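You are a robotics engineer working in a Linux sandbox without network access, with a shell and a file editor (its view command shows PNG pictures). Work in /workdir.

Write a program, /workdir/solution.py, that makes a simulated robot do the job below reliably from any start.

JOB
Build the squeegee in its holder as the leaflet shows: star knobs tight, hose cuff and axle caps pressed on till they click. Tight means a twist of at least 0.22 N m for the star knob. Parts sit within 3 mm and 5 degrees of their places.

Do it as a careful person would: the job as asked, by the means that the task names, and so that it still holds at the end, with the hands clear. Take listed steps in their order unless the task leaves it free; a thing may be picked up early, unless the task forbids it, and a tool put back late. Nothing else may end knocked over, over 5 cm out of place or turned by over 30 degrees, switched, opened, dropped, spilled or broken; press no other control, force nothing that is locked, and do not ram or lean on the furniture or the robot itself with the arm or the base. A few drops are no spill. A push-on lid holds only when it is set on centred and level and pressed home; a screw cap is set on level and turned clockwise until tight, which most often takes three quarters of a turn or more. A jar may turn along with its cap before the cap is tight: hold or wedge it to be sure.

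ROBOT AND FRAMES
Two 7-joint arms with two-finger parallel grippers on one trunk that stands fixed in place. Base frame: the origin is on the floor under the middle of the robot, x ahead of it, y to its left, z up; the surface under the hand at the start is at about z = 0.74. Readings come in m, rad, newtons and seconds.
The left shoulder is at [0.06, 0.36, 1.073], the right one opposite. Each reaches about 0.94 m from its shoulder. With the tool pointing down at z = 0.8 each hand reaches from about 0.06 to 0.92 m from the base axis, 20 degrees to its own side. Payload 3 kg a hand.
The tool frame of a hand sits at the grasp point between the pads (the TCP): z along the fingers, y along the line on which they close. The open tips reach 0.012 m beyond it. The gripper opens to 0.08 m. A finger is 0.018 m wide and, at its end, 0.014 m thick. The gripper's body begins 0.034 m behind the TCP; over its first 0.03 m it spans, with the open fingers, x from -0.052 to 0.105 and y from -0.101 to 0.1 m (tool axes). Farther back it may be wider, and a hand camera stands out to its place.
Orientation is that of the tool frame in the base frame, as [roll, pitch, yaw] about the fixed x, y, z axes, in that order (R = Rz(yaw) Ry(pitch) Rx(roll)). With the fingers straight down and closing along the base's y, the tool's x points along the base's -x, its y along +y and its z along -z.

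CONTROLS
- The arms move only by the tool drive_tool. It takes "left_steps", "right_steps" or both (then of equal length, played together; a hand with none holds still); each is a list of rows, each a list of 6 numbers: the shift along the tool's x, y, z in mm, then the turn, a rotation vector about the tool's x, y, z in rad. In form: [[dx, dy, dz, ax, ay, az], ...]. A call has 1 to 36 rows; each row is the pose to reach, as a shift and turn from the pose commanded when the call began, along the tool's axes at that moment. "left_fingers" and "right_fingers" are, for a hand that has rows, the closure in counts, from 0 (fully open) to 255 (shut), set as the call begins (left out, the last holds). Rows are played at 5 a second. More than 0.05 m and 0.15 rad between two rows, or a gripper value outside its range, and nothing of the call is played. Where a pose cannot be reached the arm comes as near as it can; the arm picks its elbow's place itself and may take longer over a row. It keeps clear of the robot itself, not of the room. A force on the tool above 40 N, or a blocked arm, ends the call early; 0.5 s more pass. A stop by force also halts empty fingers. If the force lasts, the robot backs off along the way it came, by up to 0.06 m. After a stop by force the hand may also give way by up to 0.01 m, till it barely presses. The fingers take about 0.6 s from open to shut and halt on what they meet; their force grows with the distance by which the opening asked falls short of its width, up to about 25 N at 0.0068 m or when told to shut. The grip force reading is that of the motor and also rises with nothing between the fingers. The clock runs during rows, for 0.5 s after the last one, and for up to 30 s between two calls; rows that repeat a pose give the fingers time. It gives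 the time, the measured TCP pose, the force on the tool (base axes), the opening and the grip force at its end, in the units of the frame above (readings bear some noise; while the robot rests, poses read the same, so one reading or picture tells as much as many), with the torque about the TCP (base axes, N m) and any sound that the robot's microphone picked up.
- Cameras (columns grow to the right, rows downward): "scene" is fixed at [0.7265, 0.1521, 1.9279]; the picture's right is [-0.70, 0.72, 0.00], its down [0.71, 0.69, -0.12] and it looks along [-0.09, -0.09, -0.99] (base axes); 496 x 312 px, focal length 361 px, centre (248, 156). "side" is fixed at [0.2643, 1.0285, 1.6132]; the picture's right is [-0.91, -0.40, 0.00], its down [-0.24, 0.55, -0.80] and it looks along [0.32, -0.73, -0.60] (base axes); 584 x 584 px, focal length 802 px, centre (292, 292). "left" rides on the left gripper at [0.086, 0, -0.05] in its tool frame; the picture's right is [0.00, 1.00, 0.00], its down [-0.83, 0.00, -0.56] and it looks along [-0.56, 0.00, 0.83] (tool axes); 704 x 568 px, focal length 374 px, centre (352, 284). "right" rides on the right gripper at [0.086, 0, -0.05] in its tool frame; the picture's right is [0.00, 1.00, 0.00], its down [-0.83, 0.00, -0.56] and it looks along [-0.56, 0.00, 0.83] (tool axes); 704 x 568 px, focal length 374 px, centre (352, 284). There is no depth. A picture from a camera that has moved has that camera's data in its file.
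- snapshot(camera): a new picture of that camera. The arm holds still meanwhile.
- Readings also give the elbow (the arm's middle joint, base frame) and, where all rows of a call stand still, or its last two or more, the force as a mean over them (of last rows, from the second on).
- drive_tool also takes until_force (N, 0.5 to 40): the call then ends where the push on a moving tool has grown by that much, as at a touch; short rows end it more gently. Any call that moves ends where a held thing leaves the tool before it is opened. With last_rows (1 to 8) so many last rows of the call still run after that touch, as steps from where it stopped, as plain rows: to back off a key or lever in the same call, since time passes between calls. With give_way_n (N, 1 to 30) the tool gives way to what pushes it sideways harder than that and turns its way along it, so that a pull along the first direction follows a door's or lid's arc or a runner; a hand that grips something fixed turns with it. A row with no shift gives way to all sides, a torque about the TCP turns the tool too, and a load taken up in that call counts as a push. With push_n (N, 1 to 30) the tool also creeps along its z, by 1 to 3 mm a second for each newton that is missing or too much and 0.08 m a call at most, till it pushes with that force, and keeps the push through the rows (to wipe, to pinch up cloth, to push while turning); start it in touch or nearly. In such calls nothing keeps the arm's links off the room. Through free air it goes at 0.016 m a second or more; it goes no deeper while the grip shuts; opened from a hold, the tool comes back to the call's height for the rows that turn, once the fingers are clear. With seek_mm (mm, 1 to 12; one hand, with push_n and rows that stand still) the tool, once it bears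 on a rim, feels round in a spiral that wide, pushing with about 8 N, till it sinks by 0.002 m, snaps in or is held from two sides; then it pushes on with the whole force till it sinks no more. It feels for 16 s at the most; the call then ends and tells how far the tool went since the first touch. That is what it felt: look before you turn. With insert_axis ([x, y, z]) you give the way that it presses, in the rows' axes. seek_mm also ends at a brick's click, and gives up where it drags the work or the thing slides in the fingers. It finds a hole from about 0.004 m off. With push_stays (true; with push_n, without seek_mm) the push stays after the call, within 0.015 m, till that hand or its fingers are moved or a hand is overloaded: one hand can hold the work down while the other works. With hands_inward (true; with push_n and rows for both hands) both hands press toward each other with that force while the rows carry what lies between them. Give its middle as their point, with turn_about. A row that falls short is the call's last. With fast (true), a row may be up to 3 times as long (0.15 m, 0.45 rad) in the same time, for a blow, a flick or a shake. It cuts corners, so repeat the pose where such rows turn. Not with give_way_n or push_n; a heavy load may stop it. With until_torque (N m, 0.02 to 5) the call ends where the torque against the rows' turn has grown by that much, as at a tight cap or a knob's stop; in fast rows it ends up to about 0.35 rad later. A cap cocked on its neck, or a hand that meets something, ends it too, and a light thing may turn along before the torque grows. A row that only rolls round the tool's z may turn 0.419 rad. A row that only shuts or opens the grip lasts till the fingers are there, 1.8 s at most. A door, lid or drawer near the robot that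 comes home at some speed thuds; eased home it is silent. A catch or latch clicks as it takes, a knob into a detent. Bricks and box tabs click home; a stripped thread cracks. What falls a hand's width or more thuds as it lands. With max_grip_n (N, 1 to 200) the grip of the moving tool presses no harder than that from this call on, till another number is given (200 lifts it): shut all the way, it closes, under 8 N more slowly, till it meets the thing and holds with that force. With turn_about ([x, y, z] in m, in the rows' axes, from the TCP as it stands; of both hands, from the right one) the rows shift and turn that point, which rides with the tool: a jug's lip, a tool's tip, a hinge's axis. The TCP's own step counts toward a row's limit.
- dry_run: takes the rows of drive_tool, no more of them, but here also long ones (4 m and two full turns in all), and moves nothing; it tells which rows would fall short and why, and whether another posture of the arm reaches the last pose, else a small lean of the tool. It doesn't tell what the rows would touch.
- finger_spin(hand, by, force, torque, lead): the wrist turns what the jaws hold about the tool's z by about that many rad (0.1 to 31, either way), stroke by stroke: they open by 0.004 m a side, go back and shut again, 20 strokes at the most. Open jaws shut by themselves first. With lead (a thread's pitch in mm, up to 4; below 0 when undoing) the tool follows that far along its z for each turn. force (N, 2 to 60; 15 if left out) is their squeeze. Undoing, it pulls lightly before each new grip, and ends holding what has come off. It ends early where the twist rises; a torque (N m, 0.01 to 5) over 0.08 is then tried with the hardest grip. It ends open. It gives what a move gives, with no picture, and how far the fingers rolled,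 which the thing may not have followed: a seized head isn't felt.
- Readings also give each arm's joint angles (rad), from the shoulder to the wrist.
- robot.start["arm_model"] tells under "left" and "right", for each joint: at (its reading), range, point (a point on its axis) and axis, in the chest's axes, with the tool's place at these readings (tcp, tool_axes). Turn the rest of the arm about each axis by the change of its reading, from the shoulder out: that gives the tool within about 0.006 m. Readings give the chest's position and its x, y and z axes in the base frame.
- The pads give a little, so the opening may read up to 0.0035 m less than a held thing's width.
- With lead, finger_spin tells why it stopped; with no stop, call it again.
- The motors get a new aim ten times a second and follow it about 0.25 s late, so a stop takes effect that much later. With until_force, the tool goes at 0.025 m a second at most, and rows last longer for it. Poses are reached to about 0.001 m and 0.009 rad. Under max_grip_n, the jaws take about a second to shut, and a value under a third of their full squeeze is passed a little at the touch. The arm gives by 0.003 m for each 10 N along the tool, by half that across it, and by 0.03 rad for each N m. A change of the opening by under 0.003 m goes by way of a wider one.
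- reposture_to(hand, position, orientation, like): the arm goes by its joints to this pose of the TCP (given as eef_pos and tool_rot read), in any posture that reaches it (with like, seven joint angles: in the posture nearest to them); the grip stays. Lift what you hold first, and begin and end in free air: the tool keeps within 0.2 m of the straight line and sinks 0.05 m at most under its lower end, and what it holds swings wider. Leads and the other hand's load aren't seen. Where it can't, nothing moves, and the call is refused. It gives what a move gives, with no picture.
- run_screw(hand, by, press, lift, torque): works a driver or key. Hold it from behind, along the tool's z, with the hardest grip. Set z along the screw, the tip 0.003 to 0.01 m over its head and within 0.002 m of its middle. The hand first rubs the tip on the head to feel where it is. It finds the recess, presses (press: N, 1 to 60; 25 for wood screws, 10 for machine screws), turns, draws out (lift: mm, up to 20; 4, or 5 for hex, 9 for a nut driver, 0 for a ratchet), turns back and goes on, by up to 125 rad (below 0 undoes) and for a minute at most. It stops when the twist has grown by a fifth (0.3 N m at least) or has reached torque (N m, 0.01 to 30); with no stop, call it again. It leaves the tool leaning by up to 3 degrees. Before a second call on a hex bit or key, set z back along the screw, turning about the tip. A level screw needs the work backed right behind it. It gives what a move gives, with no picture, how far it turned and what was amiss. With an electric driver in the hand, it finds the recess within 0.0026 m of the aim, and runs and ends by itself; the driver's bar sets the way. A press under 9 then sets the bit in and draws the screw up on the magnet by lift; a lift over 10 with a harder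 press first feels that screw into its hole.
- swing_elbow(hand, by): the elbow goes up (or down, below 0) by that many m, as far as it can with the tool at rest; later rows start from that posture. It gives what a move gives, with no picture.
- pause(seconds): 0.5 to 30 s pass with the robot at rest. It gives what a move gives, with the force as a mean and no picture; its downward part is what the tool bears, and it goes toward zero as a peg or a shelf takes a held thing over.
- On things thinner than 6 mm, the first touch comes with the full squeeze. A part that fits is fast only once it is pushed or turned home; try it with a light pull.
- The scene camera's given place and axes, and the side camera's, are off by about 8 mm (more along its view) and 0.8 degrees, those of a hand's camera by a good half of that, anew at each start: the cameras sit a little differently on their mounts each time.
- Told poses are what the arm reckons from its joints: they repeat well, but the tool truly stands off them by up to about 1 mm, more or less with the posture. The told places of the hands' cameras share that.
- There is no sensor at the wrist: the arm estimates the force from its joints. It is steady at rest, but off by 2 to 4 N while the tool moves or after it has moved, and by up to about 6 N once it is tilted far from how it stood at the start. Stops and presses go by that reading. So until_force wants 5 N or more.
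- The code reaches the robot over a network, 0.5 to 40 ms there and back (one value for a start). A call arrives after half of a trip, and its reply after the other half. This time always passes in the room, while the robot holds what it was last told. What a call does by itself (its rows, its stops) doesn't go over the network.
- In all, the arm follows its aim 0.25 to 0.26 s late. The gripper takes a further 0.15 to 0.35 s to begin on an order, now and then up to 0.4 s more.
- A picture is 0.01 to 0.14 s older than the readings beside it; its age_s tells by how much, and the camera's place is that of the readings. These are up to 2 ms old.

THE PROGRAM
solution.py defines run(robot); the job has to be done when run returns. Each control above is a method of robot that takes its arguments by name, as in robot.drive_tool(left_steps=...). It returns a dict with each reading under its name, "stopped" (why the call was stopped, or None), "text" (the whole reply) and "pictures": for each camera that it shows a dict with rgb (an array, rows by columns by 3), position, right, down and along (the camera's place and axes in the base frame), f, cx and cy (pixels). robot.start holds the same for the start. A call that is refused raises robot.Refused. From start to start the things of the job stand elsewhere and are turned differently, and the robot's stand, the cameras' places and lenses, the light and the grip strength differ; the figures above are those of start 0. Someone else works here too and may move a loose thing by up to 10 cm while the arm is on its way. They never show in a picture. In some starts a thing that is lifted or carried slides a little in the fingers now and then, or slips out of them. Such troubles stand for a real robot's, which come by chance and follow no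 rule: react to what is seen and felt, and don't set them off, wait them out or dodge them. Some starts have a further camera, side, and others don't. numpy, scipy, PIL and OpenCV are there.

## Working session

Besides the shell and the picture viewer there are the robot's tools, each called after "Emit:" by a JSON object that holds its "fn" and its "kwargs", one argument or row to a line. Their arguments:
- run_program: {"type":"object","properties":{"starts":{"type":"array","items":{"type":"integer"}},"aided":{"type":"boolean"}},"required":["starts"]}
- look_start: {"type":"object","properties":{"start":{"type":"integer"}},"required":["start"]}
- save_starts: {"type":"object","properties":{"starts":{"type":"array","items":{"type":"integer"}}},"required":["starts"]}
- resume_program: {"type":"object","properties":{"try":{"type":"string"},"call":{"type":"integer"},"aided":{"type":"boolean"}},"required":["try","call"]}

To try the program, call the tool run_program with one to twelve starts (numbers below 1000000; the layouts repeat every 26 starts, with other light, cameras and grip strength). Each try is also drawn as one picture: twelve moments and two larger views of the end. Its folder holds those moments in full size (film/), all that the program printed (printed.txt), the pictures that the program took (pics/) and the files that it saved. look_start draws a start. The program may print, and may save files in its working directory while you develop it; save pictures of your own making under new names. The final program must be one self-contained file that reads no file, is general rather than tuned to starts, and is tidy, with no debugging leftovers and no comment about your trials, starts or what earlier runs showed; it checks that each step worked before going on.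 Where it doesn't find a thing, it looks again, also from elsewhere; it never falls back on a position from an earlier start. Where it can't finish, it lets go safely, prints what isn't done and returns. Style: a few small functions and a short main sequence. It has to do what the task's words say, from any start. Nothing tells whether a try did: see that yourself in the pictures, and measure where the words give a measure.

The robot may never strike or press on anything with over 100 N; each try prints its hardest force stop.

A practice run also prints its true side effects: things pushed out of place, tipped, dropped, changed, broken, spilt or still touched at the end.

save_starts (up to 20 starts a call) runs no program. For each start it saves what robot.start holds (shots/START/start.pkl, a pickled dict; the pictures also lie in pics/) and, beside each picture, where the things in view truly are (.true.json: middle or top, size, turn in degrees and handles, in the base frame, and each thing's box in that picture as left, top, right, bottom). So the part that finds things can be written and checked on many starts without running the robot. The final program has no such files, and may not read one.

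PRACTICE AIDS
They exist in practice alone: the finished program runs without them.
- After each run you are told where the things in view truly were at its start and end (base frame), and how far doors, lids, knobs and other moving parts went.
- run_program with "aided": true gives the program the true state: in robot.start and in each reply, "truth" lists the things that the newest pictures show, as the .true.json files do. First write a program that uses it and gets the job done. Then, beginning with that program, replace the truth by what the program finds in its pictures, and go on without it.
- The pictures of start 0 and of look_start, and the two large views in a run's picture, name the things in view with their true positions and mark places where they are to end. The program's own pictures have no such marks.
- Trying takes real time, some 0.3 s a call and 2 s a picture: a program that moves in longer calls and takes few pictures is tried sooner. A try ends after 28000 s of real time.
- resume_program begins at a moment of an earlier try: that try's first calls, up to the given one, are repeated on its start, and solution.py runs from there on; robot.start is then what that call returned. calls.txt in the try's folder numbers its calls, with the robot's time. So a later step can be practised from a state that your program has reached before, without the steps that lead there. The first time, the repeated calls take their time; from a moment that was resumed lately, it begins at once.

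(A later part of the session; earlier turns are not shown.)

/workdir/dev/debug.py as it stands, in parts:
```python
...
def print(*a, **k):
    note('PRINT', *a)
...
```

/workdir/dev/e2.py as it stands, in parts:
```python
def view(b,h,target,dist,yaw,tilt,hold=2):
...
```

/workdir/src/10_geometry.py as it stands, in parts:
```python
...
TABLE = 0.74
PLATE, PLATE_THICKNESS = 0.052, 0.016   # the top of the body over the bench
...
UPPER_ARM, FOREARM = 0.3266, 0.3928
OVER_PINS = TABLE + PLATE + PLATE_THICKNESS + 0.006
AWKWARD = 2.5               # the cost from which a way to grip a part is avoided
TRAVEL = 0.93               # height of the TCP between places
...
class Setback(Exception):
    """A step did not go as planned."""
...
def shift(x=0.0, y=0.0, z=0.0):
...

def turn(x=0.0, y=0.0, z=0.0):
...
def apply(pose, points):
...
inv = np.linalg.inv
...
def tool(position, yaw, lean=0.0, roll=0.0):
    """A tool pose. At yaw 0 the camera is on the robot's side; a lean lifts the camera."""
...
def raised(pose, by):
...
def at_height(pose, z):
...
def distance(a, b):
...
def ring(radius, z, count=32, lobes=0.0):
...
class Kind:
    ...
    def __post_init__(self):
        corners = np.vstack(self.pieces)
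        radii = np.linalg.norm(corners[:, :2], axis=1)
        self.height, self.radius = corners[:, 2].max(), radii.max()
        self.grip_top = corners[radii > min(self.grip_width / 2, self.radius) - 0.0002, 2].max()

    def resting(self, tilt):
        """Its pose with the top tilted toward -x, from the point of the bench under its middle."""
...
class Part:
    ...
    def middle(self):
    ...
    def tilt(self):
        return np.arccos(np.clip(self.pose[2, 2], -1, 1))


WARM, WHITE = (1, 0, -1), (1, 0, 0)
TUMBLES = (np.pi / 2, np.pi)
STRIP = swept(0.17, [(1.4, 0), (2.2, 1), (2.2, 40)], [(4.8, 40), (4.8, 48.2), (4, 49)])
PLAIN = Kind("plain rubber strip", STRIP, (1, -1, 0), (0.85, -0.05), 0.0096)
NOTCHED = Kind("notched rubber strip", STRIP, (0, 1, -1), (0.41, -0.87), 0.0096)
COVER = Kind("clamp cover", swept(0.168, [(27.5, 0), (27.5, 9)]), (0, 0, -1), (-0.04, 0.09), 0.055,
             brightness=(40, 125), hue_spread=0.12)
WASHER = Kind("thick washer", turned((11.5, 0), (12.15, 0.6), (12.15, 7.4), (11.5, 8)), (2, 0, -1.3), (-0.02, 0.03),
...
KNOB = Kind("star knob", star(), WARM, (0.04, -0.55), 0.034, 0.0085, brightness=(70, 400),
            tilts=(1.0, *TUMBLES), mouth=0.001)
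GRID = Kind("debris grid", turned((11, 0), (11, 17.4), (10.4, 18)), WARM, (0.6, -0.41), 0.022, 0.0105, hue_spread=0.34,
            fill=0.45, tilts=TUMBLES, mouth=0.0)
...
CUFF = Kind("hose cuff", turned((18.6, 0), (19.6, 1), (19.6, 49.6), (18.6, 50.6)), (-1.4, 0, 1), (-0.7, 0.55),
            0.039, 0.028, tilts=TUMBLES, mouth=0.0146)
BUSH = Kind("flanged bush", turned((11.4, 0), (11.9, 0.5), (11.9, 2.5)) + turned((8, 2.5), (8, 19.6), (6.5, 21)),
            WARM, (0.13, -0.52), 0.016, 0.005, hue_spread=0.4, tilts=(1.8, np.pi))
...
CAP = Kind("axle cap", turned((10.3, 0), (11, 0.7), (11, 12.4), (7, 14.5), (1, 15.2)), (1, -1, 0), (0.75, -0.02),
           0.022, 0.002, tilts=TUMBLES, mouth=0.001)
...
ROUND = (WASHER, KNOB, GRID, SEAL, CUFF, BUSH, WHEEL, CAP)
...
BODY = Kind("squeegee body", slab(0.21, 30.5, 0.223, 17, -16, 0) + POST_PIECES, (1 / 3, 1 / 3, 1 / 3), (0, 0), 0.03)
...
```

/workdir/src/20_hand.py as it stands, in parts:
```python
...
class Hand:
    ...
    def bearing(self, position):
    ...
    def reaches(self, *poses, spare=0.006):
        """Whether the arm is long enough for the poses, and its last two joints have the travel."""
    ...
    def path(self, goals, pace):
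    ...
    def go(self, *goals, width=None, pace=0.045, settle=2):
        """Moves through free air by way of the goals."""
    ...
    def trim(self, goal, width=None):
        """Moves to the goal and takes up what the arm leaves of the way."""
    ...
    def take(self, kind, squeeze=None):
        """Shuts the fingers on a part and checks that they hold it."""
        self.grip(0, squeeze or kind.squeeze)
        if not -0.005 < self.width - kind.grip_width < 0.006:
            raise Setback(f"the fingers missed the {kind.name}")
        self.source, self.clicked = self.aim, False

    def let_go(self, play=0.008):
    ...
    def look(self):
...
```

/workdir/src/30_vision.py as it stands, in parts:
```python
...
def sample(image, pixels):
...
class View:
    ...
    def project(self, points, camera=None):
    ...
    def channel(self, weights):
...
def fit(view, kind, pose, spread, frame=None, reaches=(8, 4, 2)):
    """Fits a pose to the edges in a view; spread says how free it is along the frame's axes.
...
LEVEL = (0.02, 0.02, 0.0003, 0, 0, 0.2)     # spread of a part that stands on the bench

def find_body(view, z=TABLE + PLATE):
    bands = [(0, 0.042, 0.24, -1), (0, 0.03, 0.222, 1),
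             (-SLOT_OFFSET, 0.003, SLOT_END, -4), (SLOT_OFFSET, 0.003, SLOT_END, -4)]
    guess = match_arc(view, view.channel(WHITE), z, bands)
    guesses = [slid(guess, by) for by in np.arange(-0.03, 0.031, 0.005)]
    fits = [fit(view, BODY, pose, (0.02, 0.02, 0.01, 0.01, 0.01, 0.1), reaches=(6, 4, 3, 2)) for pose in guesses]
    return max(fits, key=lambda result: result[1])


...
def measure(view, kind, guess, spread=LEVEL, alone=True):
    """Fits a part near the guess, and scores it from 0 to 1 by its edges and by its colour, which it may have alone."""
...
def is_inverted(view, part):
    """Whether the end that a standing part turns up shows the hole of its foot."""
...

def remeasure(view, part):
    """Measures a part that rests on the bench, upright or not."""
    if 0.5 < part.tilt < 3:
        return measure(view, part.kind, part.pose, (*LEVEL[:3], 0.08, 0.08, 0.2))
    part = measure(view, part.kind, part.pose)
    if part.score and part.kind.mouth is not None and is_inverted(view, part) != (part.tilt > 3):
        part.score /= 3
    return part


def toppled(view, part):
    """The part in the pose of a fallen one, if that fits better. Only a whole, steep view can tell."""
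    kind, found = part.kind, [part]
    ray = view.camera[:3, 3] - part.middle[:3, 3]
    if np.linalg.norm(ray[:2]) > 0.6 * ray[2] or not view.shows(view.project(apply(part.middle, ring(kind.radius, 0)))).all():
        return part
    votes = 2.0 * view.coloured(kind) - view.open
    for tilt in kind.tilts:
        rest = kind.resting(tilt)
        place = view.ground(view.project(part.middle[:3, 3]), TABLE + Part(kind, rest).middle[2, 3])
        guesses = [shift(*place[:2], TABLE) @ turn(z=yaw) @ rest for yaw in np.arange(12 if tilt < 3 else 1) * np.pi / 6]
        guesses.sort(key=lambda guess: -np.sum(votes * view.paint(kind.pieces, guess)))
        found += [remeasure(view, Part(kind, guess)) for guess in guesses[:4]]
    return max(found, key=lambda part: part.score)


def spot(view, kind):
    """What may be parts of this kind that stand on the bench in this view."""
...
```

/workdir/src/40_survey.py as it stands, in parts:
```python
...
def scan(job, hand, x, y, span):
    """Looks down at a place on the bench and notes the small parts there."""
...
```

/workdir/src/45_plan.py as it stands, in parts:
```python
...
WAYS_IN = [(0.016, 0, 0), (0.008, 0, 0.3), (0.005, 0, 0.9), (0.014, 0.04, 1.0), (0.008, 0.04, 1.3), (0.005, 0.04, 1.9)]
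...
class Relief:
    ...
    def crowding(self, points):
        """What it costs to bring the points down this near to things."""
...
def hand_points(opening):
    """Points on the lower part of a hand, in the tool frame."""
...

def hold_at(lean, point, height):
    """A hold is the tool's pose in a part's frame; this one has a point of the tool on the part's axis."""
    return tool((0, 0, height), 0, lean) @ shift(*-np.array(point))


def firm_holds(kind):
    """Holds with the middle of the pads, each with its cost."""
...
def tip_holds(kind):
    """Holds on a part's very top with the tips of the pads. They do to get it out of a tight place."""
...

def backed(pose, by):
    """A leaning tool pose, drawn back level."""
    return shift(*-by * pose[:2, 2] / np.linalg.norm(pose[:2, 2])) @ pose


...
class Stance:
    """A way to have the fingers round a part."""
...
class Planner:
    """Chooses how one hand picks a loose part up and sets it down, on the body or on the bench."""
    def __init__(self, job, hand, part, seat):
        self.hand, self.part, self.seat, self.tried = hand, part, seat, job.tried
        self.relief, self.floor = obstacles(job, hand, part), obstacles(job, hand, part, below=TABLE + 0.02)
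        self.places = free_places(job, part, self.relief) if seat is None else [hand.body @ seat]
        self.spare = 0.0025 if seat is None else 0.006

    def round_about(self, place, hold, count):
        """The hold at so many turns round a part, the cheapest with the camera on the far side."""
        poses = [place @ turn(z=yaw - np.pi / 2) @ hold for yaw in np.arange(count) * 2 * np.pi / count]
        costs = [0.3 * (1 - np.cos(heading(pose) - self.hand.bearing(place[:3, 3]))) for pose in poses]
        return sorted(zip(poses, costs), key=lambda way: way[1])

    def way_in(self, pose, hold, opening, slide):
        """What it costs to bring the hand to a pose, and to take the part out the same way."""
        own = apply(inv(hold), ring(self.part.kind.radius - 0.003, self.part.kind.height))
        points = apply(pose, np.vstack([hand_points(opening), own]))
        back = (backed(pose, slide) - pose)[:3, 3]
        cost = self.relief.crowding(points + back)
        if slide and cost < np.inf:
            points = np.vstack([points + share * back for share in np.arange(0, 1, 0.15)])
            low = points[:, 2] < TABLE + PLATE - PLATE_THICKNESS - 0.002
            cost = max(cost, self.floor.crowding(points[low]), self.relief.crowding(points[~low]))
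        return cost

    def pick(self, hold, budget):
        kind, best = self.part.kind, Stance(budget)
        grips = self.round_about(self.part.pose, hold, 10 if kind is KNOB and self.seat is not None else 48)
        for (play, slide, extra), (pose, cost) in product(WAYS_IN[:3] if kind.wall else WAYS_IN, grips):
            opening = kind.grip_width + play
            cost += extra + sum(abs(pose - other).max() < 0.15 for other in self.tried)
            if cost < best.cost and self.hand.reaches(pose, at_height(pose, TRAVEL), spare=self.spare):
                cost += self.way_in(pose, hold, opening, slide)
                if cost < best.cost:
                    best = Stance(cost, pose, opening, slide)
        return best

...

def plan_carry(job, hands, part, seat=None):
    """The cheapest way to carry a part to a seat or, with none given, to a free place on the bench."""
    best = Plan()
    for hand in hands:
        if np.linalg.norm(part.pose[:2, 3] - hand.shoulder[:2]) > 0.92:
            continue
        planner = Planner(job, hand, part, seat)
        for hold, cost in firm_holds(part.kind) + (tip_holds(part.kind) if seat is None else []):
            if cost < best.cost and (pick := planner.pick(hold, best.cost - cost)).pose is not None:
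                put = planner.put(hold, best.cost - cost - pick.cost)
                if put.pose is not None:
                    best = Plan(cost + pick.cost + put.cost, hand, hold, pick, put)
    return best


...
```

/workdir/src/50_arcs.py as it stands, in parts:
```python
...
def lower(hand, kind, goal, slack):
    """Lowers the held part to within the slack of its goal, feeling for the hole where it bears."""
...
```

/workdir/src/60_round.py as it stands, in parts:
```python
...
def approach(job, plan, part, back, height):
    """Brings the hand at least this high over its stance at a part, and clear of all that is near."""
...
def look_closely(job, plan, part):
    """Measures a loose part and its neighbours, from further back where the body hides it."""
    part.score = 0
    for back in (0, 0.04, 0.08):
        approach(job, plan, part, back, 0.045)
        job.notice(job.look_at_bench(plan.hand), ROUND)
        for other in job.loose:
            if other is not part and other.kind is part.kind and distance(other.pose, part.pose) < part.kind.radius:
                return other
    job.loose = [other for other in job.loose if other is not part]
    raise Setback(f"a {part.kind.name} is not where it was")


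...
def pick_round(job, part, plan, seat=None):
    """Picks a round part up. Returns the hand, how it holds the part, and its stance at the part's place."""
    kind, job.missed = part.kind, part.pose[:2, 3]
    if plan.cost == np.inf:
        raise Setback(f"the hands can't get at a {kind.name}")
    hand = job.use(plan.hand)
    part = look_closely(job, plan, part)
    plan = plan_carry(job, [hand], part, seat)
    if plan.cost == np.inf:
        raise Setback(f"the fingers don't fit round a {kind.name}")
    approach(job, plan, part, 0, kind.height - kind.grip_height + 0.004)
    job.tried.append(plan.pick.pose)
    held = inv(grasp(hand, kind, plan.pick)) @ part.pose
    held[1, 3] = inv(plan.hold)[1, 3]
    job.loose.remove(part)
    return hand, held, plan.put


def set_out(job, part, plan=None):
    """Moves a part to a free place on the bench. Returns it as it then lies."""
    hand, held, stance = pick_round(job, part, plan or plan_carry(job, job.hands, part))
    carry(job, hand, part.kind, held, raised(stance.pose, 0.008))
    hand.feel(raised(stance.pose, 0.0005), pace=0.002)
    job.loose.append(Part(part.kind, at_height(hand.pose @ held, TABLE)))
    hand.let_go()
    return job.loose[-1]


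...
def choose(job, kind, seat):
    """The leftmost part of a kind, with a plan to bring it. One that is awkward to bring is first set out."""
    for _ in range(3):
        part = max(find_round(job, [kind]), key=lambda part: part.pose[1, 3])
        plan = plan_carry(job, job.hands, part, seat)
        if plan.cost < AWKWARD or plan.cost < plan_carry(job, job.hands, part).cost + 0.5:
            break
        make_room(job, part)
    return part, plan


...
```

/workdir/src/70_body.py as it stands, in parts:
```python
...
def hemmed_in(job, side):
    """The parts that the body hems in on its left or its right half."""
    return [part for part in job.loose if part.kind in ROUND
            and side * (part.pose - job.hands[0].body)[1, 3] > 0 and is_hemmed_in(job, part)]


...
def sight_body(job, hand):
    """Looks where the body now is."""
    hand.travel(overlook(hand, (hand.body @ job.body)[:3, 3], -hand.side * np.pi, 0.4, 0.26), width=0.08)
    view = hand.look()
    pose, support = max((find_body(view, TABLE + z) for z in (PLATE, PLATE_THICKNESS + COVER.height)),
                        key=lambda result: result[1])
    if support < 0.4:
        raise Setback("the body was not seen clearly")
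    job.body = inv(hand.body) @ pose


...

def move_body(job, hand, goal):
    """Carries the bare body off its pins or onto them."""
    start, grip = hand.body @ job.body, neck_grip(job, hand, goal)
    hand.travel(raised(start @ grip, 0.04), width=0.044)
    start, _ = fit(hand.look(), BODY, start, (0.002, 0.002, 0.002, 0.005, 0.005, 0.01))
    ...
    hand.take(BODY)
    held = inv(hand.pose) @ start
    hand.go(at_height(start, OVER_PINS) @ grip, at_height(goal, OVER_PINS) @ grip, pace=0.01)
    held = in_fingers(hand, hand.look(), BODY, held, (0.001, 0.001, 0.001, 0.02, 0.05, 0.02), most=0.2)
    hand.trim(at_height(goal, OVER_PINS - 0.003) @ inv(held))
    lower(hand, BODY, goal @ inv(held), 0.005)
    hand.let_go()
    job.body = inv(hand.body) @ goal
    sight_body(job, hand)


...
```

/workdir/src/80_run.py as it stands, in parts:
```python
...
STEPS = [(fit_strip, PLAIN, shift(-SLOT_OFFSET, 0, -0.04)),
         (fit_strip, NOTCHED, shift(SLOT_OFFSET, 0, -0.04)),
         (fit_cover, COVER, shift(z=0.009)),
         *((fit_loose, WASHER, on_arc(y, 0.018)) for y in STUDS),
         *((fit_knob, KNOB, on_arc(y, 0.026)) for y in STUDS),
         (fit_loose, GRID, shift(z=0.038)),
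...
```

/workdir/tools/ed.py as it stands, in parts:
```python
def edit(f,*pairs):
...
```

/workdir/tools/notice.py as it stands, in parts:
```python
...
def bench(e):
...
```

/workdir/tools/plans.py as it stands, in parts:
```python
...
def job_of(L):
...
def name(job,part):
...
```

View /tmp/a.png

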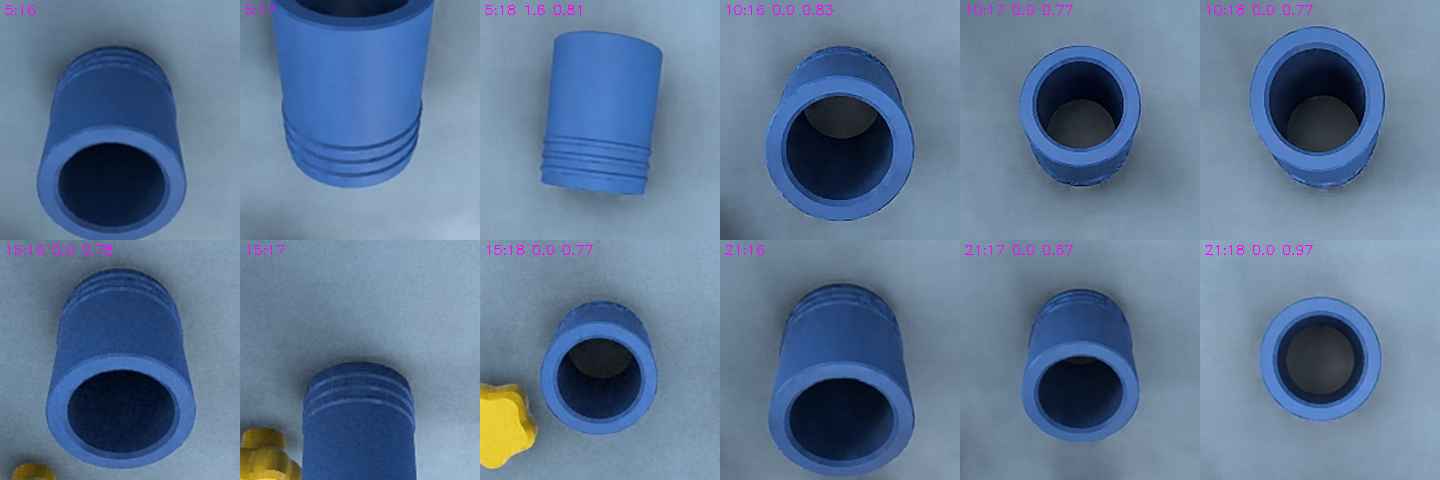

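```bash
cd /workdir && cat tools/ed.py && python3 - <<'E'
import sys; sys.path.insert(0,'tools')
from ed import edit
edit('10_geometry.py',
("""            0.039, 0.028, tilts=TUMBLES, mouth=0.0146)""","""            0.039, 0.028, tilts=(np.pi / 2,))"""),
("""        self.grip_top = corners[radii > min(self.grip_width / 2, self.radius) - 0.0002, 2].max()
""","""        self.grip_top = corners[radii > min(self.grip_width / 2, self.radius) - 0.0002, 2].max()
        self.widest = np.percentile(corners[radii > self.radius - 0.0002, 2], [0, 100])
"""),
("""        return np.arccos(np.clip(self.pose[2, 2], -1, 1))
""","""        return np.arccos(np.clip(self.pose[2, 2], -1, 1))

    @property
    def fallen(self):
        return self.tilt > 0.5

    @property
    def corners(self):
        return apply(self.pose, np.vstack(self.kind.pieces))
"""))
edit('20_hand.py',("kind.grip_width < 0.006:","kind.grip_width < 0.009:"))
edit('30_vision.py',
("""def remeasure(view, part):
    \"\"\"Measures a part that rests on the bench, upright or not.\"\"\"
    if 0.5 < part.tilt < 3:
        return measure(view, part.kind, part.pose, (*LEVEL[:3], 0.08, 0.08, 0.2))
    part = measure(view, part.kind, part.pose)
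    if part.score and part.kind.mouth is not None and is_inverted(view, part) != (part.tilt > 3):
        part.score /= 3
    return part
""","""def is_reversed(view, cuff):
    \"\"\"Whether a lying cuff has the grooves of its foot at the end that was taken for its top.\"\"\"
    heights = np.arange(0.004, 0.0151, 0.001)
    lines = [[apply(cuff.pose, (0, y, z)) + [0, 0, CUFF.radius] for y in (-0.003, 0, 0.003) for z in end]
             for end in (heights, CUFF.height - heights)]
    light = sample(view.channel((1 / 3,) * 3), view.project(lines)).reshape(2, 3, -1).mean(axis=1)
    foot, top = np.median(abs(np.diff(light, 2)), axis=1)
    return top > foot


def remeasure(view, part):
    \"\"\"Measures a part that rests on the bench, upright or not.\"\"\"
    if 0.5 < part.tilt < 3:
        part = measure(view, part.kind, part.pose, (*LEVEL[:3], 0.08, 0.08, 0.2))
        wrong_way = part.kind is CUFF and is_reversed(view, part)
    else:
        part = measure(view, part.kind, part.pose)
        wrong_way = part.score and part.kind.mouth is not None and is_inverted(view, part) != part.fallen
    return replace(part, score=part.score / 3) if wrong_way else part
"""),
("""    return max(found, key=lambda part: part.score)


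def spot""","""    return max(found, key=lambda found: found.score * (found is part or found.score > 0.5))


def spot"""))
edit('45_plan.py',
("""def backed(pose, by):""","""def fallen_holds(kind):
    \"\"\"Holds on the widest band of a part, from all sides but those where it would meet the palm.\"\"\"
    heights = np.unique(np.clip(kind.widest.mean() + np.array([-0.003, 0, 0.003]), *kind.widest))
    holds = [(hold_at(lean, (0, 0, depth), height), 100 * depth)
             for depth, height, lean in product((0.003, 0.007, 0.0095), heights, np.arange(-3.1, 3.2, 0.1))]
    return [(hold, cost) for hold, cost in holds if apply(inv(hold), np.vstack(kind.pieces))[:, 2].min() > -0.03]


def backed(pose, by):"""),
("""        self.spare = 0.0025 if seat is None else 0.006
""","""        self.spare = 0.0025 if seat is None else 0.006
        self.width = 2 * part.kind.radius if part.fallen else part.kind.grip_width
        self.crown = ring(part.kind.radius - 0.003, part.corners[:, 2].max()) + np.r_[part.middle[:2, 3], 0]

    def holds(self):
        return firm_holds(self.part.kind) + (tip_holds(self.part.kind) if self.seat is None else [])
"""),
("""        poses = [place @ turn(z=yaw - np.pi / 2) @ hold for yaw in np.arange(count) * 2 * np.pi / count]
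""","""        poses = [pose for pose in place @ yaws(count) @ hold if abs(pose[2, 1]) < 0.07 and pose[2, 2] < -0.55]
"""),
("""    def way_in(self, pose, hold, opening, slide):""","""    def way_in(self, pose, opening, slide):"""),
("""        own = apply(inv(hold), ring(self.part.kind.radius - 0.003, self.part.kind.height))
        points = apply(pose, np.vstack([hand_points(opening), own]))
""","""        points = np.vstack([apply(pose, hand_points(opening)), self.crown])
"""),
("""            opening = kind.grip_width + play
""","""            opening = self.width + play
"""),
("self.way_in(pose, hold, opening, slide)","self.way_in(pose, opening, slide)"),
("""def plan_carry(job, hands, part, seat=None):""","""class Righter(Planner):
    \"\"\"Plans to set a fallen part down as nearly upright as one grip allows.\"\"\"

    def holds(self):
        return fallen_holds(self.part.kind) if self.seat is None else []

    def put(self, hold, budget):
        best, points = Stance(budget), hand_points(round(self.width + 0.008, 3))
        corners = apply(inv(hold), np.vstack(self.part.kind.pieces))
        for lean in np.arange(-0.5, 0.91, 0.1):
            leaning = tool((0, 0, 0), 0, lean)
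            foot = apply(leaning, corners)[:, 2].min()
            drop = max(foot - apply(leaning, points)[:, 2].min() + 0.003, 0)
            least = 5 * Part(self.part.kind, leaning @ inv(hold)).tilt + 100 * drop
            for place, yaw in product(self.places, (np.pi, 0)) if least < best.cost else ():
                pose = raised(place, drop - foot) @ turn(z=self.hand.bearing(place[:3, 3]) + yaw) @ leaning
                if self.hand.reaches(pose, at_height(pose, TRAVEL)):
                    cost = least + self.relief.crowding(apply(pose, np.vstack([points, corners + [0, 0, -0.003]])))
                    if cost < best.cost:
                        best = Stance(cost, pose)
        return best


def plan_carry(job, hands, part, seat=None):"""),
("""        planner = Planner(job, hand, part, seat)
        for hold, cost in firm_holds(part.kind) + (tip_holds(part.kind) if seat is None else []):
""","""        planner = (Righter if part.fallen else Planner)(job, hand, part, seat)
        for hold, cost in planner.holds():
"""),
("""def hold_at(lean, point, height):""","""@cache
def yaws(count):
    return np.array([turn(z=yaw) for yaw in (np.arange(count) / count - 0.25) * 2 * np.pi])


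def hold_at(lean, point, height):"""))
edit('60_round.py',
("distance(other.pose, part.pose) < part.kind.radius","distance(other.middle, part.middle) < part.kind.radius"),
("kind, job.missed = part.kind, part.pose[:2, 3]","kind, job.missed = part.kind, part.middle[:2, 3]"),
("""    approach(job, plan, part, 0, kind.height - kind.grip_height + 0.004)
""","""    tips = apply(plan.pick.pose, hand_points(plan.pick.opening))[:, 2].min()
    approach(job, plan, part, 0, part.corners[:, 2].max() + 0.004 - tips)
"""),
("""    \"\"\"Moves a part to a free place on the bench. Returns it as it then lies.\"\"\"""","""    \"\"\"Moves a part to a free place on the bench; one that has fallen over is stood up on the way.\"\"\""""),
("""    job.loose.append(Part(part.kind, at_height(hand.pose @ held, TABLE)))
    hand.let_go()
    return job.loose[-1]
""","""    part = Part(part.kind, hand.pose @ held)
    hand.let_go()
    if part.tilt > 0.05:
        scan(job, hand, *part.middle[:2, 3], 0.22)
    else:
        job.loose.append(replace(part, pose=at_height(part.pose, TABLE)))
"""),
("""    for _ in range(3):
        part = max(find_round""","""    for _ in range(6):
        part = max(find_round"""))
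edit('70_body.py',("""if part.kind in ROUND
            and side *""","""if part.kind in ROUND and not part.fallen
            and side *"""))
E
cat > /tmp/c.py <<'E'
import sys,time; sys.path.insert(0,'/workdir/tools')
from plans import *
job=job_of(0); job.built=[Part(k,s) for _,k,s in STEPS[:7]]
for kind in (KNOB,GRID,CUFF,BUSH,CAP):
  for tilt in kind.tilts:
    out=[]; t0=time.time()
    for (x,y),yaw in zip([(.66,.05),(.7,.3),(.7,-.2),(.62,.1),(.9,.3)],(0,1.2,2.5,3.9,5)):
        p=Part(kind,shift(x,y,TABLE)@turn(z=yaw)@kind.resting(tilt)); job.loose=[p]
        pl=plan_carry(job,job.hands,p)
        if pl.hand is None: out.append('inf'); continue
        e=Part(kind,pl.put.pose@inv(pl.hold))
        out.append(f"{pl.cost:.1f} t{e.tilt:.2f} d{(e.corners[:,2].min()-TABLE)*1000:.0f} l{np.arcsin(pl.pick.pose[2,0]):.1f}>{np.arcsin(pl.put.pose[2,0]):.1f}")
    print(kind.name.split()[-1],round(tilt,1),' | '.join(out),f'{(time.time()-t0)/5:.1f}s')
E
python3 /tmp/c.py
```

```text
def edit(f,*pairs):
    p='/workdir/src/'+f if not f.startswith('/') else f; s=open(p).read()
    for a,b in pairs:
        if isinstance(a,tuple): i=s.index(a[0]); a=s[i:s.index(a[1],i) if a[1] else None]
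        assert a in s,(f,a); s=s.replace(a,b)
    open(p,'w').write(s)
knob 1.0 0.3 t0.00 d0 l0.5>-0.5 | 0.5 t0.00 d0 l0.9>-0.1 | 1.7 t0.20 d0 l0.0>0.8 | 0.3 t0.00 d0 l-0.3>0.7 | inf 0.3s
knob 1.6 1.3 t0.20 d-0 l0.9>-0.5 | 1.5 t0.20 d-0 l0.9>-0.5 | 4.7 t0.80 d0 l0.0>0.8 | 1.7 t0.20 d-0 l0.9>-0.5 | inf 0.6s
knob 3.1 10.0 t1.80 d0 l0.8>-0.5 | 10.0 t1.80 d0 l-0.5>0.8 | 10.0 t1.80 d0 l0.8>-0.5 | 10.0 t1.80 d0 l-0.5>0.8 | 10.0 t1.80 d0 l0.8>-0.5 17.0s
grid 1.6 2.0 t0.20 d0 l0.9>-0.5 | 2.2 t0.20 d0 l0.9>-0.5 | 4.5 t0.70 d1 l-0.1>0.8 | 2.1 t0.20 d0 l-0.6>0.8 | inf 0.8s
grid 3.1 9.5 t1.70 d0 l0.9>-0.5 | 9.5 t1.70 d0 l0.9>-0.5 | 9.5 t1.70 d0 l0.9>-0.5 | 9.5 t1.70 d0 l0.9>-0.5 | 9.5 t1.70 d0 l0.9>-0.5 13.5s
cuff 1.6 0.8 t0.10 d0 l1.0>-0.5 | 1.0 t0.10 d0 l1.0>-0.5 | 3.9 t0.70 d0 l-0.1>0.8 | 1.2 t0.10 d0 l1.0>-0.5 | inf 0.5s
bush 1.8 3.2 t0.40 d5 l0.9>-0.5 | 3.4 t0.40 d5 l0.9>-0.5 | 5.4 t0.80 d3 l-0.2>0.8 | 3.6 t0.40 d5 l0.9>-0.5 | inf 0.8s
bush 3.1 9.1 t1.70 d3 l0.9>-0.5 | 9.2 t1.70 d3 l0.9>-0.5 | 9.1 t1.70 d3 l0.9>-0.5 | 9.1 t1.70 d3 l0.9>-0.5 | 9.1 t1.70 d3 l0.9>-0.5 4.2s
cap 1.6 2.0 t0.20 d0 l0.9>-0.5 | 2.2 t0.20 d0 l0.9>-0.5 | 4.7 t0.70 d4 l-0.1>0.8 | 2.1 t0.20 d0 l-0.6>0.8 | inf 0.8s
cap 3.1 9.5 t1.70 d0 l0.9>-0.5 | 9.5 t1.70 d0 l0.9>-0.5 | 9.5 t1.70 d0 l0.9>-0.5 | 9.5 t1.70 d0 l0.9>-0.5 | 9.5 t1.70 d0 l0.9>-0.5 14.1s
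```

```bash
cd /workdir && python3 - <<'E'
import sys; sys.path.insert(0,'tools')
from ed import edit
edit('45_plan.py',
("""    def pick(self, hold, budget):
        kind, best = self.part.kind, Stance(budget)
        grips = self.round_about(self.part.pose, hold, 10 if kind is KNOB and self.seat is not None else 48)
        for (play, slide, extra), (pose, cost) in product(WAYS_IN[:3] if kind.wall else WAYS_IN, grips):
""","""    def grips(self, hold):
        return self.round_about(self.part.pose, hold, 10 if self.part.kind is KNOB and self.seat is not None else 48)

    def pick(self, hold, budget):
        best, ways = Stance(budget), WAYS_IN[:3] if self.part.kind.wall else WAYS_IN
        for (play, slide, extra), (pose, cost) in product(ways, self.grips(hold)):
"""),
("""        return fallen_holds(self.part.kind) if self.seat is None else []
""","""        return fallen_holds(self.part.kind) if self.seat is None else []

    def grips(self, hold):
        \"\"\"The fingers may also come askew, and turn the part into line as they shut.\"\"\"
        middle = shift(*self.part.middle[:3, 3])
        return [(pose, cost + 5 * abs(skew)) for skew in ((0,) if self.part.tilt > 3 else (0, 0.45, -0.45))
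                for pose, cost in self.round_about(middle @ turn(z=skew) @ inv(middle) @ self.part.pose, hold, 48)]
"""),
("""            opening = self.width + play
""","""            opening = self.width + play + 0.006 * self.part.fallen
"""))
E
python3 /tmp/c.py; python3 tools/notice.py runs/025_start5 runs/025_start10 runs/025_start15 2>&1 | cut -c1-900
```

```text
knob 1.0 0.3 t0.00 d0 l0.5>-0.5 | 0.5 t0.00 d0 l0.9>-0.1 | 1.7 t0.20 d0 l0.0>0.8 | 0.3 t0.00 d0 l-0.3>0.7 | 3.1 t0.00 d0 l-0.5>0.5 0.4s
knob 1.6 1.3 t0.20 d-0 l0.9>-0.5 | 1.5 t0.20 d-0 l0.9>-0.5 | 4.7 t0.80 d0 l0.0>0.8 | 1.7 t0.20 d-0 l0.9>-0.5 | 3.8 t0.10 d0 l1.0>-0.5 1.0s
knob 3.1 10.0 t1.80 d0 l0.8>-0.5 | 10.0 t1.80 d0 l-0.5>0.8 | 10.0 t1.80 d0 l0.8>-0.5 | 10.0 t1.80 d0 l-0.5>0.8 | 10.0 t1.80 d0 l0.8>-0.5 17.7s
grid 1.6 2.0 t0.20 d0 l0.9>-0.5 | 2.2 t0.20 d0 l0.9>-0.5 | 4.5 t0.70 d1 l-0.1>0.8 | 2.1 t0.20 d0 l-0.6>0.8 | 4.7 t0.20 d0 l-0.6>0.8 1.4s
grid 3.1 9.5 t1.70 d0 l0.9>-0.5 | 9.5 t1.70 d0 l0.9>-0.5 | 9.5 t1.70 d0 l0.9>-0.5 | 9.5 t1.70 d0 l0.9>-0.5 | 9.5 t1.70 d0 l0.9>-0.5 14.1s
cuff 1.6 0.8 t0.10 d0 l1.0>-0.5 | 1.0 t0.10 d0 l1.0>-0.5 | 3.9 t0.70 d0 l-0.1>0.8 | 1.2 t0.10 d0 l1.0>-0.5 | 3.1 t0.10 d0 l1.0>-0.5 0.7s
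bush 1.8 3.2 t0.40 d5 l0.9>-0.5 | 3.4 t0.40 d5 l0.9>-0.5 | 5.4 t0.80 d3 l-0.2>0.8 | 3.6 t0.40 d5 l0.9>-0.5 | 6.5 t0.50 d5 l-0.5>0.8 1.5s
bush 3.1 9.1 t1.70 d3 l0.9>-0.5 | 9.2 t1.70 d3 l0.9>-0.5 | 9.1 t1.70 d3 l0.9>-0.5 | 9.1 t1.70 d3 l0.9>-0.5 | 9.1 t1.70 d3 l0.9>-0.5 4.9s
cap 1.6 2.0 t0.20 d0 l0.9>-0.5 | 2.2 t0.20 d0 l0.9>-0.5 | 4.7 t0.70 d4 l-0.1>0.8 | 2.1 t0.20 d0 l-0.6>0.8 | 4.7 t0.20 d0 l-0.6>0.8 1.5s
cap 3.1 9.5 t1.70 d0 l0.9>-0.5 | 9.5 t1.70 d0 l0.9>-0.5 | 9.5 t1.70 d0 l0.9>-0.5 | 9.5 t1.70 d0 l0.9>-0.5 | 9.5 t1.70 d0 l0.9>-0.5 13.9s
/025_start5 31 views 1.3s each [(58 inv (knob 0.47)) (58 knob 1.0 0.86 0.34) (58 knob 3.1 0.81 0.21) (59 bush 3.1 0.77 0.23) (59 knob 3.1 0.71 0.4) (61 inv (cap 0.86)) (61 grid 1.5 0.62 0.33) (62 inv (knob 0.47) (cap 0.92)) (62 cap 3.1 0.69 0.47) (62 knob 3.1 0.68 0.24) (63 grid 1.6 0.64 0.42) (63 knob 3.1 0.63 0.36)]
025_start10 32 views 1.1s each [(35 knob 3.1 0.57 0.34) (58 knob 1.0 0.76 0.53) (59 inv (knob 0.47)) (59 knob 3.1 0.67 0.32) (62 inv (knob 0.57)) (62 knob 3.1 0.78 0.3) (63 inv (knob 0.5)) (63 knob 3.1 0.7 0.13)]
025_start15 33 views 1.4s each [(44 inv (cap 0.84)) (44 cap 3.1 0.7 0.58) (45 inv (cap 0.8)) (45 cap 3.1 0.64 0.31) (55 knob 1.0 0.62 0.51) (59 inv (cap 0.92)) (60 inv (knob 0.51) (cap 0.89)) (60 knob 3.1 0.76 0.21) (60 cap 3.1 0.75 0.5) (61 knob 3.1 0.68 0.53)]
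```

```bash
cd /workdir && for s in 3 25 8; do echo == $s; n=$(grep -n "fit body" runs/025_start$s/trace.txt | head -1 | cut -d: -f1); sed -n "$((n-1)),$((n+11))p" runs/025_start$s/trace.txt | sed 's/{[^}]*}//; s/ | .*//' | cut -c1-235; done
```

```text
== 3
[124 c51 v15 216] l travel>go 15 w>0.0440  p [0.8048, 0.0994, 0.8556] miss [-0.2, -0.2, 0.9, 2.0, -1.6, 1.2] F [0.6, -2.0, -1.6] T [0.25, -0.01, 0.05] w 0.0441 0.1 
[124 c52 v16 218]   fit body sup 0.70 at [0.8049, 0.0996, 0.7914] moved [-0.0, 0.1, -0.3, -2.8, -1.2, -0.2]
[125 c53 v16 219] l trim>go 3   p [0.8048, 0.0994, 0.8451] miss [-0.1, -0.3, 0.7, 4.8, -0.4, 1.5] F [2.4, -2.1, 0.5] T [0.29, 0.15, -0.01] w 0.0441 0.1 
[126 c54 v16 220] l move_body>trim 2   p [0.8047, 0.1004, 0.8449] miss [-0.3, 0.4, 1.1, 0.7, 1.5, 2.9] F [1.8, -1.9, 1.3] T [0.25, 0.13, -0.05] w 0.0441 0.1 
[128 c55 v16 222] l move_body>feel 9   p [0.8048, 0.1001, 0.8152] miss [-0.1, 0.4, 0.8, 4.8, -0.4, 1.5] F [3.5, -0.8, -1.0] T [0.1, 0.34, 0.04] w 0.0441 0.1 
[130 c56 v16 226] l take>grip 1 w>0.0000  p [0.805, 0.1002, 0.8153] miss [0.1, 0.5, 0.9, 4.8, 2.8, 1.5] F [5.1, -1.9, -1.5] T [0.08, 0.39, -0.02] w 0.0308 33.2 
[133 c57 v16 233] l move_body>go 14   p [0.727, 0.0601, 0.8377] miss [0.2, 0.4, 0.7, -2.0, 0.2, -5.3] F [2.2, -2.1, -10.5] T [0.29, 0.34, 0.07] w 0.0308 33.4 
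[133 c58 v17 235]   fit body sup 0.10 at [0.7275, 0.0582, 0.8138] moved [0.3, -1.3, -0.1, -45.6, -2.1, -41.6]
[133 c58 v17 235] HELD squeegee body 0.1 [-0.2, 0.3, 0.1, -2.2, -45.5, 41.7]
[133 c58 v17 235] PRINT Setback: the squeegee body has slid in the fingers.
[134 c59 v17 237] l put_back>feel 4   p [0.7264, 0.0604, 0.8471] miss [-0.4, 0.7, 0.1, -0.1, 1.6, -5.3] F [3.4, -1.1, -11.0] T [0.12, 0.4, -0.04] w 0.0308 33.3 
[138 c60 v17 243] l put_back>feel 15   p [0.7268, 0.0599, 0.8997] miss [-0.0, 0.2, -0.3, -2.0, 0.2, -5.3] F [2.7, -1.0, -11.4] T [0.09, 0.45, -0.05] w 0.0308 33.1 
[140 c61 v17 248] l travel>go 9   p [0.8042, 0.1001, 0.8347] miss [-0.7, 0.4, 0.3, -2.2, -2.4, 3.5] F [1.1, -0.7, -10.2] T [0.18, 0.24, 0.03] w 0.0308 33.6 
== 25
[139 c61 v16 248] l travel>go 18   p [0.8043, 0.0009, 0.8542] miss [-0.2, 0.5, -0.6, -2.0, 1.5, -2.9] F [0.8, -0.1, 0.2] T [-0.03, 0.18, 0.02] w 0.0437 0.1 
[139 c62 v17 251]   fit body sup 0.60 at [0.8048, 0.0007, 0.7928] moved [0.2, 1.4, 0.7, 3.7, 0.3, -0.2]
[141 c63 v17 252] l trim>go 3   p [0.8049, 0.0026, 0.8458] miss [0.1, 0.9, 0.3, -5.7, 0.2, -2.3] F [0.1, 0.1, 0.0] T [-0.07, 0.18, 0.02] w 0.0437 0.1 
[142 c64 v17 253] l move_body>trim 2   p [0.8045, 0.0013, 0.8455] miss [-0.2, 0.4, 0.3, 1.6, -1.6, 3.2] F [0.4, 0.1, 0.7] T [-0.01, 0.09, -0.05] w 0.0437 0.0 
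[144 c65 v17 255] l move_body>feel 9   p [0.8043, 0.0024, 0.8158] miss [-0.5, 0.7, 0.3, 2.2, -5.5, -2.0] F [0.9, 0.1, 0.2] T [0.04, 0.09, -0.18] w 0.0437 0.1 
[145 c66 v17 258] l take>grip 1 w>0.0000  p [0.8052, 0.0021, 0.8159] miss [0.4, 0.4, 0.4, -1.7, -0.7, -3.9] F [-1.0, -0.1, 1.9] T [0.17, 0.01, -0.15] w 0.0309 42.1 
[150 c67 v17 266] l move_body>go 16   p [0.7095, 0.0409, 0.8376] miss [0.4, 0.6, 0.8, 2.1, 1.3, -1.7] F [0.3, -0.1, -10.0] T [-0.12, 0.08, 0.11] w 0.0309 41.5 heard: thud, thud, thud, thud
[150 c68 v18 268]   fit body sup 0.17 at [0.7065, 0.0428, 0.8131] moved [-2.7, 3.1, -1.3, 125.1, 23.9, 20.1]
[150 c68 v18 268] HELD squeegee body 0.17 [-0.7, 2.2, 1.2, -14.6, -125.0, -28.0]
[150 c68 v18 268] PRINT Setback: the squeegee body has slid in the fingers.
[151 c69 v18 271] l put_back>feel 4   p [0.7098, 0.0404, 0.847] miss [0.3, -0.5, -0.6, -0.0, 0.0, 2.0] F [-0.2, 0.0, -10.7] T [-0.12, 0.15, 0.19] w 0.0309 42.0 
[154 c70 v18 279] l put_back>feel 15   p [0.7089, 0.0406, 0.8991] miss [-0.6, -0.3, -0.9, 0.0, 0.0, 0.0] F [-0.1, 0.0, -9.9] T [-0.1, 0.1, 0.02] w 0.0309 42.1 
[157 c71 v18 285] l travel>go 10   p [0.8045, 0.0014, 0.8353] miss [-0.3, -0.3, -0.2, -1.7, -0.9, 7.1] F [-0.6, 0.2, -10.2] T [-0.03, 0.15, 0.18] w 0.0309 41.7 
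== 8
[131 c54 v18 264] r travel>go 19 w>0.0440  p [0.8062, -0.0509, 0.8556] miss [0.6, -0.3, 0.0, 1.0, 0.6, 1.3] F [-2.1, -1.4, 1.0] T [0.14, -0.23, -0.02] w 0.0439 0.0 
[131 c55 v19 267]   fit body sup 0.74 at [0.8061, -0.0535, 0.7935] moved [0.5, -3.5, 0.9, -0.4, 4.2, 9.7]
[132 c56 v19 268] r trim>go 3   p [0.8064, -0.0548, 0.8465] miss [0.2, -0.7, 0.0, 3.4, -4.8, -0.6] F [-0.2, 1.3, 1.2] T [-0.07, -0.04, 0.2] w 0.0439 0.2 
[133 c57 v19 269] r move_body>trim 2   p [0.8064, -0.0537, 0.8467] miss [0.4, -0.3, 0.3, 2.8, -2.6, -1.9] F [-0.6, 0.7, 1.9] T [-0.02, -0.14, 0.08] w 0.0439 0.1 
[135 c58 v19 271] r move_body>feel 9   p [0.8067, -0.0543, 0.8165] miss [0.5, -0.2, 0.0, -0.6, 4.2, -0.8] F [-1.7, -0.7, 2.6] T [0.08, -0.24, 0.11] w 0.0439 0.2 
[137 c59 v19 273] r take>grip 1 w>0.0000  p [0.8054, -0.0536, 0.8162] miss [-0.8, 0.5, -0.3, 0.4, 1.3, 1.6] F [-6.0, -0.1, 1.8] T [0.12, -0.34, -0.05] w 0.0308 35.6 
[140 c60 v19 279] r move_body>go 16   p [0.7103, -0.0906, 0.8366] miss [0.5, -0.1, -0.3, 0.9, 1.6, 2.1] F [-0.9, 0.5, -8.9] T [0.08, 0.04, -0.01] w 0.0309 36.5 
[140 c61 v20 282]   fit body sup 0.54 at [0.7103, -0.0901, 0.8124] moved [-0.8, 0.4, -1.5, 8.3, -1.3, -2.9]
[140 c61 v20 282] HELD squeegee body 0.54 [0.1, 0.8, 1.6, 1.8, -8.3, 2.5]
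[142 c62 v20 283] r trim>go 3   p [0.7101, -0.0903, 0.8351] miss [0.3, -0.1, -0.1, -0.1, 1.0, -2.0] F [-1.0, 0.8, -9.9] T [-0.03, -0.05, 0.04] w 0.0309 36.4 
[147 c63 v20 293] r lower>feel 24   p [0.7101, -0.0905, 0.7896] miss [0.3, -0.3, -0.2, 1.9, 1.1, -2.0] F [0.2, -1.0, -8.5] T [0.12, 0.04, 0.19] w 0.0309 36.3 
[148 c64 v20 296] r let_go>grip 1 w>0.0389  p [0.7105, -0.0904, 0.7903] miss [0.7, -0.2, 0.5, 1.9, 1.1, -2.0] F [-0.4, -1.0, 0.6] T [0.19, -0.14, 0.1] w 0.0389 0.1 
[150 c65 v20 297] r let_go>go 4   p [0.7102, -0.09, 0.8397] miss [0.4, 0.2, -0.1, 1.9, 1.1, -2.0] F [-0.7, 0.3, 1.2] T [-0.04, -0.17, -0.01] w 0.0389 0.0 
```

```bash
cd /workdir && python3 - <<'E'
import sys; sys.path.insert(0,'tools')
from ed import edit
edit('10_geometry.py',("OVER_PINS = TABLE + PLATE + PLATE_THICKNESS + 0.006","OVER_PINS = TABLE + PLATE + PLATE_THICKNESS + 0.013"))
edit('30_vision.py',("fits = [fit(view, BODY, pose, (0.02, 0.02, 0.01, 0.01, 0.01, 0.1), reaches","fits = [fit(view, BODY, pose, (0.02, 0.02, 0.01, tilt, tilt, 0.1), reaches"),
("def find_body(view, z=TABLE + PLATE):","def find_body(view, z=TABLE + PLATE, tilt=0.01):"))
edit('70_body.py',
("""    pose, support = max((find_body(view, TABLE + z) for z in (PLATE, PLATE_THICKNESS + COVER.height)),
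                        key=lambda result: result[1])
""","""    pose, support = max((find_body(view, TABLE + z, 0.03) for z in (PLATE, PLATE_THICKNESS + COVER.height, 0.038)),
                        key=lambda result: result[1])
"""),
(("    held = inv(hand.pose) @ start\n","    lower(hand, BODY"),"""    held = inv(hand.pose) @ start
    for place in (start, goal):
        hand.go(at_height(place, OVER_PINS) @ inv(held), pace=0.008)
        hand.source = place @ inv(held)
        held = body_in_fingers(hand, held)
    hand.trim(at_height(goal, OVER_PINS - 0.008) @ inv(held))
"""),
("def move_body(job, hand, goal):","""def body_in_fingers(hand, held):
    \"\"\"Measures how the body sits in the fingers. It may have turned about its neck.\"\"\"
    view, pose = hand.look(), hand.pose @ held
    fits = [fit(view, BODY, pose @ turn(z=yaw), (0.001, 0.001, 0.002, 0.05, 0.02, 0.02)) for yaw in np.arange(-0.3, 0.31, 0.03)]
    pose, support = max(fits, key=lambda result: result[1])
    if support < 0.35:
        raise Setback("the body has slid in the fingers")
    return inv(hand.pose) @ pose


def move_body(job, hand, goal):"""))
E
cat tools/map.py | head -30; python3 tools/plans.py 11 3 25 8 14
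```

```text
"""plan views round hard parts: map.py L:kind:x:y ..."""
import sys; sys.path.insert(0,'/workdir/tools')
from d1 import *
COL={WASHER:(200,200,200),KNOB:(230,200,40),GRID:(240,120,0),SEAL:(0,170,80),CUFF:(30,90,220),BUSH:(120,100,40),WHEEL:(255,255,255),CAP:(220,30,30)}
ims=[]
for a in sys.argv[1:]:
    L,kn,x,y=a.split(':'); job=job_of(int(L)); kind=[k for k in ROUND if kn in k.name][0]; p=near(job,kind,(int(x),int(y))); c=p.pose[:2,3]; S=1400; N=330
    im=np.full((N,N,3),(135,163,188),np.uint8)
    px=lambda P:np.round(np.c_[N/2-(P[:,1]-c[1])*S,N/2-(P[:,0]-c[0])*S]).astype(np.int32)
    for pc in job.leaflet: cv2.fillConvexPoly(im,cv2.convexHull(px(pc)),(255,220,255))
    b=job.hands[0].body
    for pc in slab(0.186, 38.6, 0.1985, 27, -52, -46): cv2.fillConvexPoly(im,cv2.convexHull(px(apply(b,pc))),(60,60,60))
    for q in [q for q in job.loose if q.kind in ROUND]:
        cv2.circle(im,tuple(px(q.pose[None,:3,3])[0].tolist()),int(q.kind.radius*S),COL[q.kind],-1)
    m=np.zeros((N,N),np.uint8)
    for pc in slab(0.21, 30.5, 0.223, 17, -16, 0): cv2.fillConvexPoly(m,cv2.convexHull(px(apply(b,pc))),1)
    cv2.drawContours(im,cv2.findContours(m,0,1)[0],-1,(0,0,0),1)
    for pc in POST_PIECES: cv2.fillConvexPoly(im,cv2.convexHull(px(apply(b,pc))),(0,0,0))
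    ds=[]
    for h in job.hands:
        d=h.shoulder[:2]-c; ds.append(np.hypot(*d))
        if ds[-1]<.9: cv2.line(im,(N//2,N//2),tuple(px((c+d/ds[-1]*.06)[None])[0].tolist()),(255,0,255),1)
    cv2.putText(im,f"L{L} {kn} d={min(ds):.3f}",(4,16),0,0.5,(0,0,0),2); im[-1]=0; im[:,-1]=0; ims.append(im)
tile(ims,4)
11 11s BODY y0.00 l-0.1 to [-95.9, -40.2] | so | SO washer[-5, 212] inf | BODY y0.00 l-0.1 to [-0.0, 0.0] | [10s]
3 7s so | BODY y0.00 l-0.0 to [-79.2, -39.9] | so | so | BODY y0.00 l-0.0 to [0.0, 0.0] | [7s]
25 7s so | so | BODY y0.00 l0.4 to [-95.4, 39.7] | so | BODY y0.00 l0.4 to [0.0, 0.0] | [6s] | washer[-36, -221] 1.7 l0.50 o14 s0.04 a0 pk1.2 put0.0
8 7s so | BODY y0.00 l-0.2 to [-96.2, -39.0] | so | so | BODY y0.00 l-0.2 to [0.8, 0.9] | [5s] | washer[-11, 212] 2.4 l0.90 o14 s0.04 a0 pk1.5 put0.0
14 7s so | so | BODY y0.00 l0.2 to [-83.6, 40.2] | so | BODY y0.00 l0.2 to [0.0, 0.0] | [6s]
```

```bash
cd /workdir && python3 tools/map.py 11:washer:-5:212 8:washer:-11:212 25:washer:-36:-221 14:washer:0:-212
```

```text
(no output)
```

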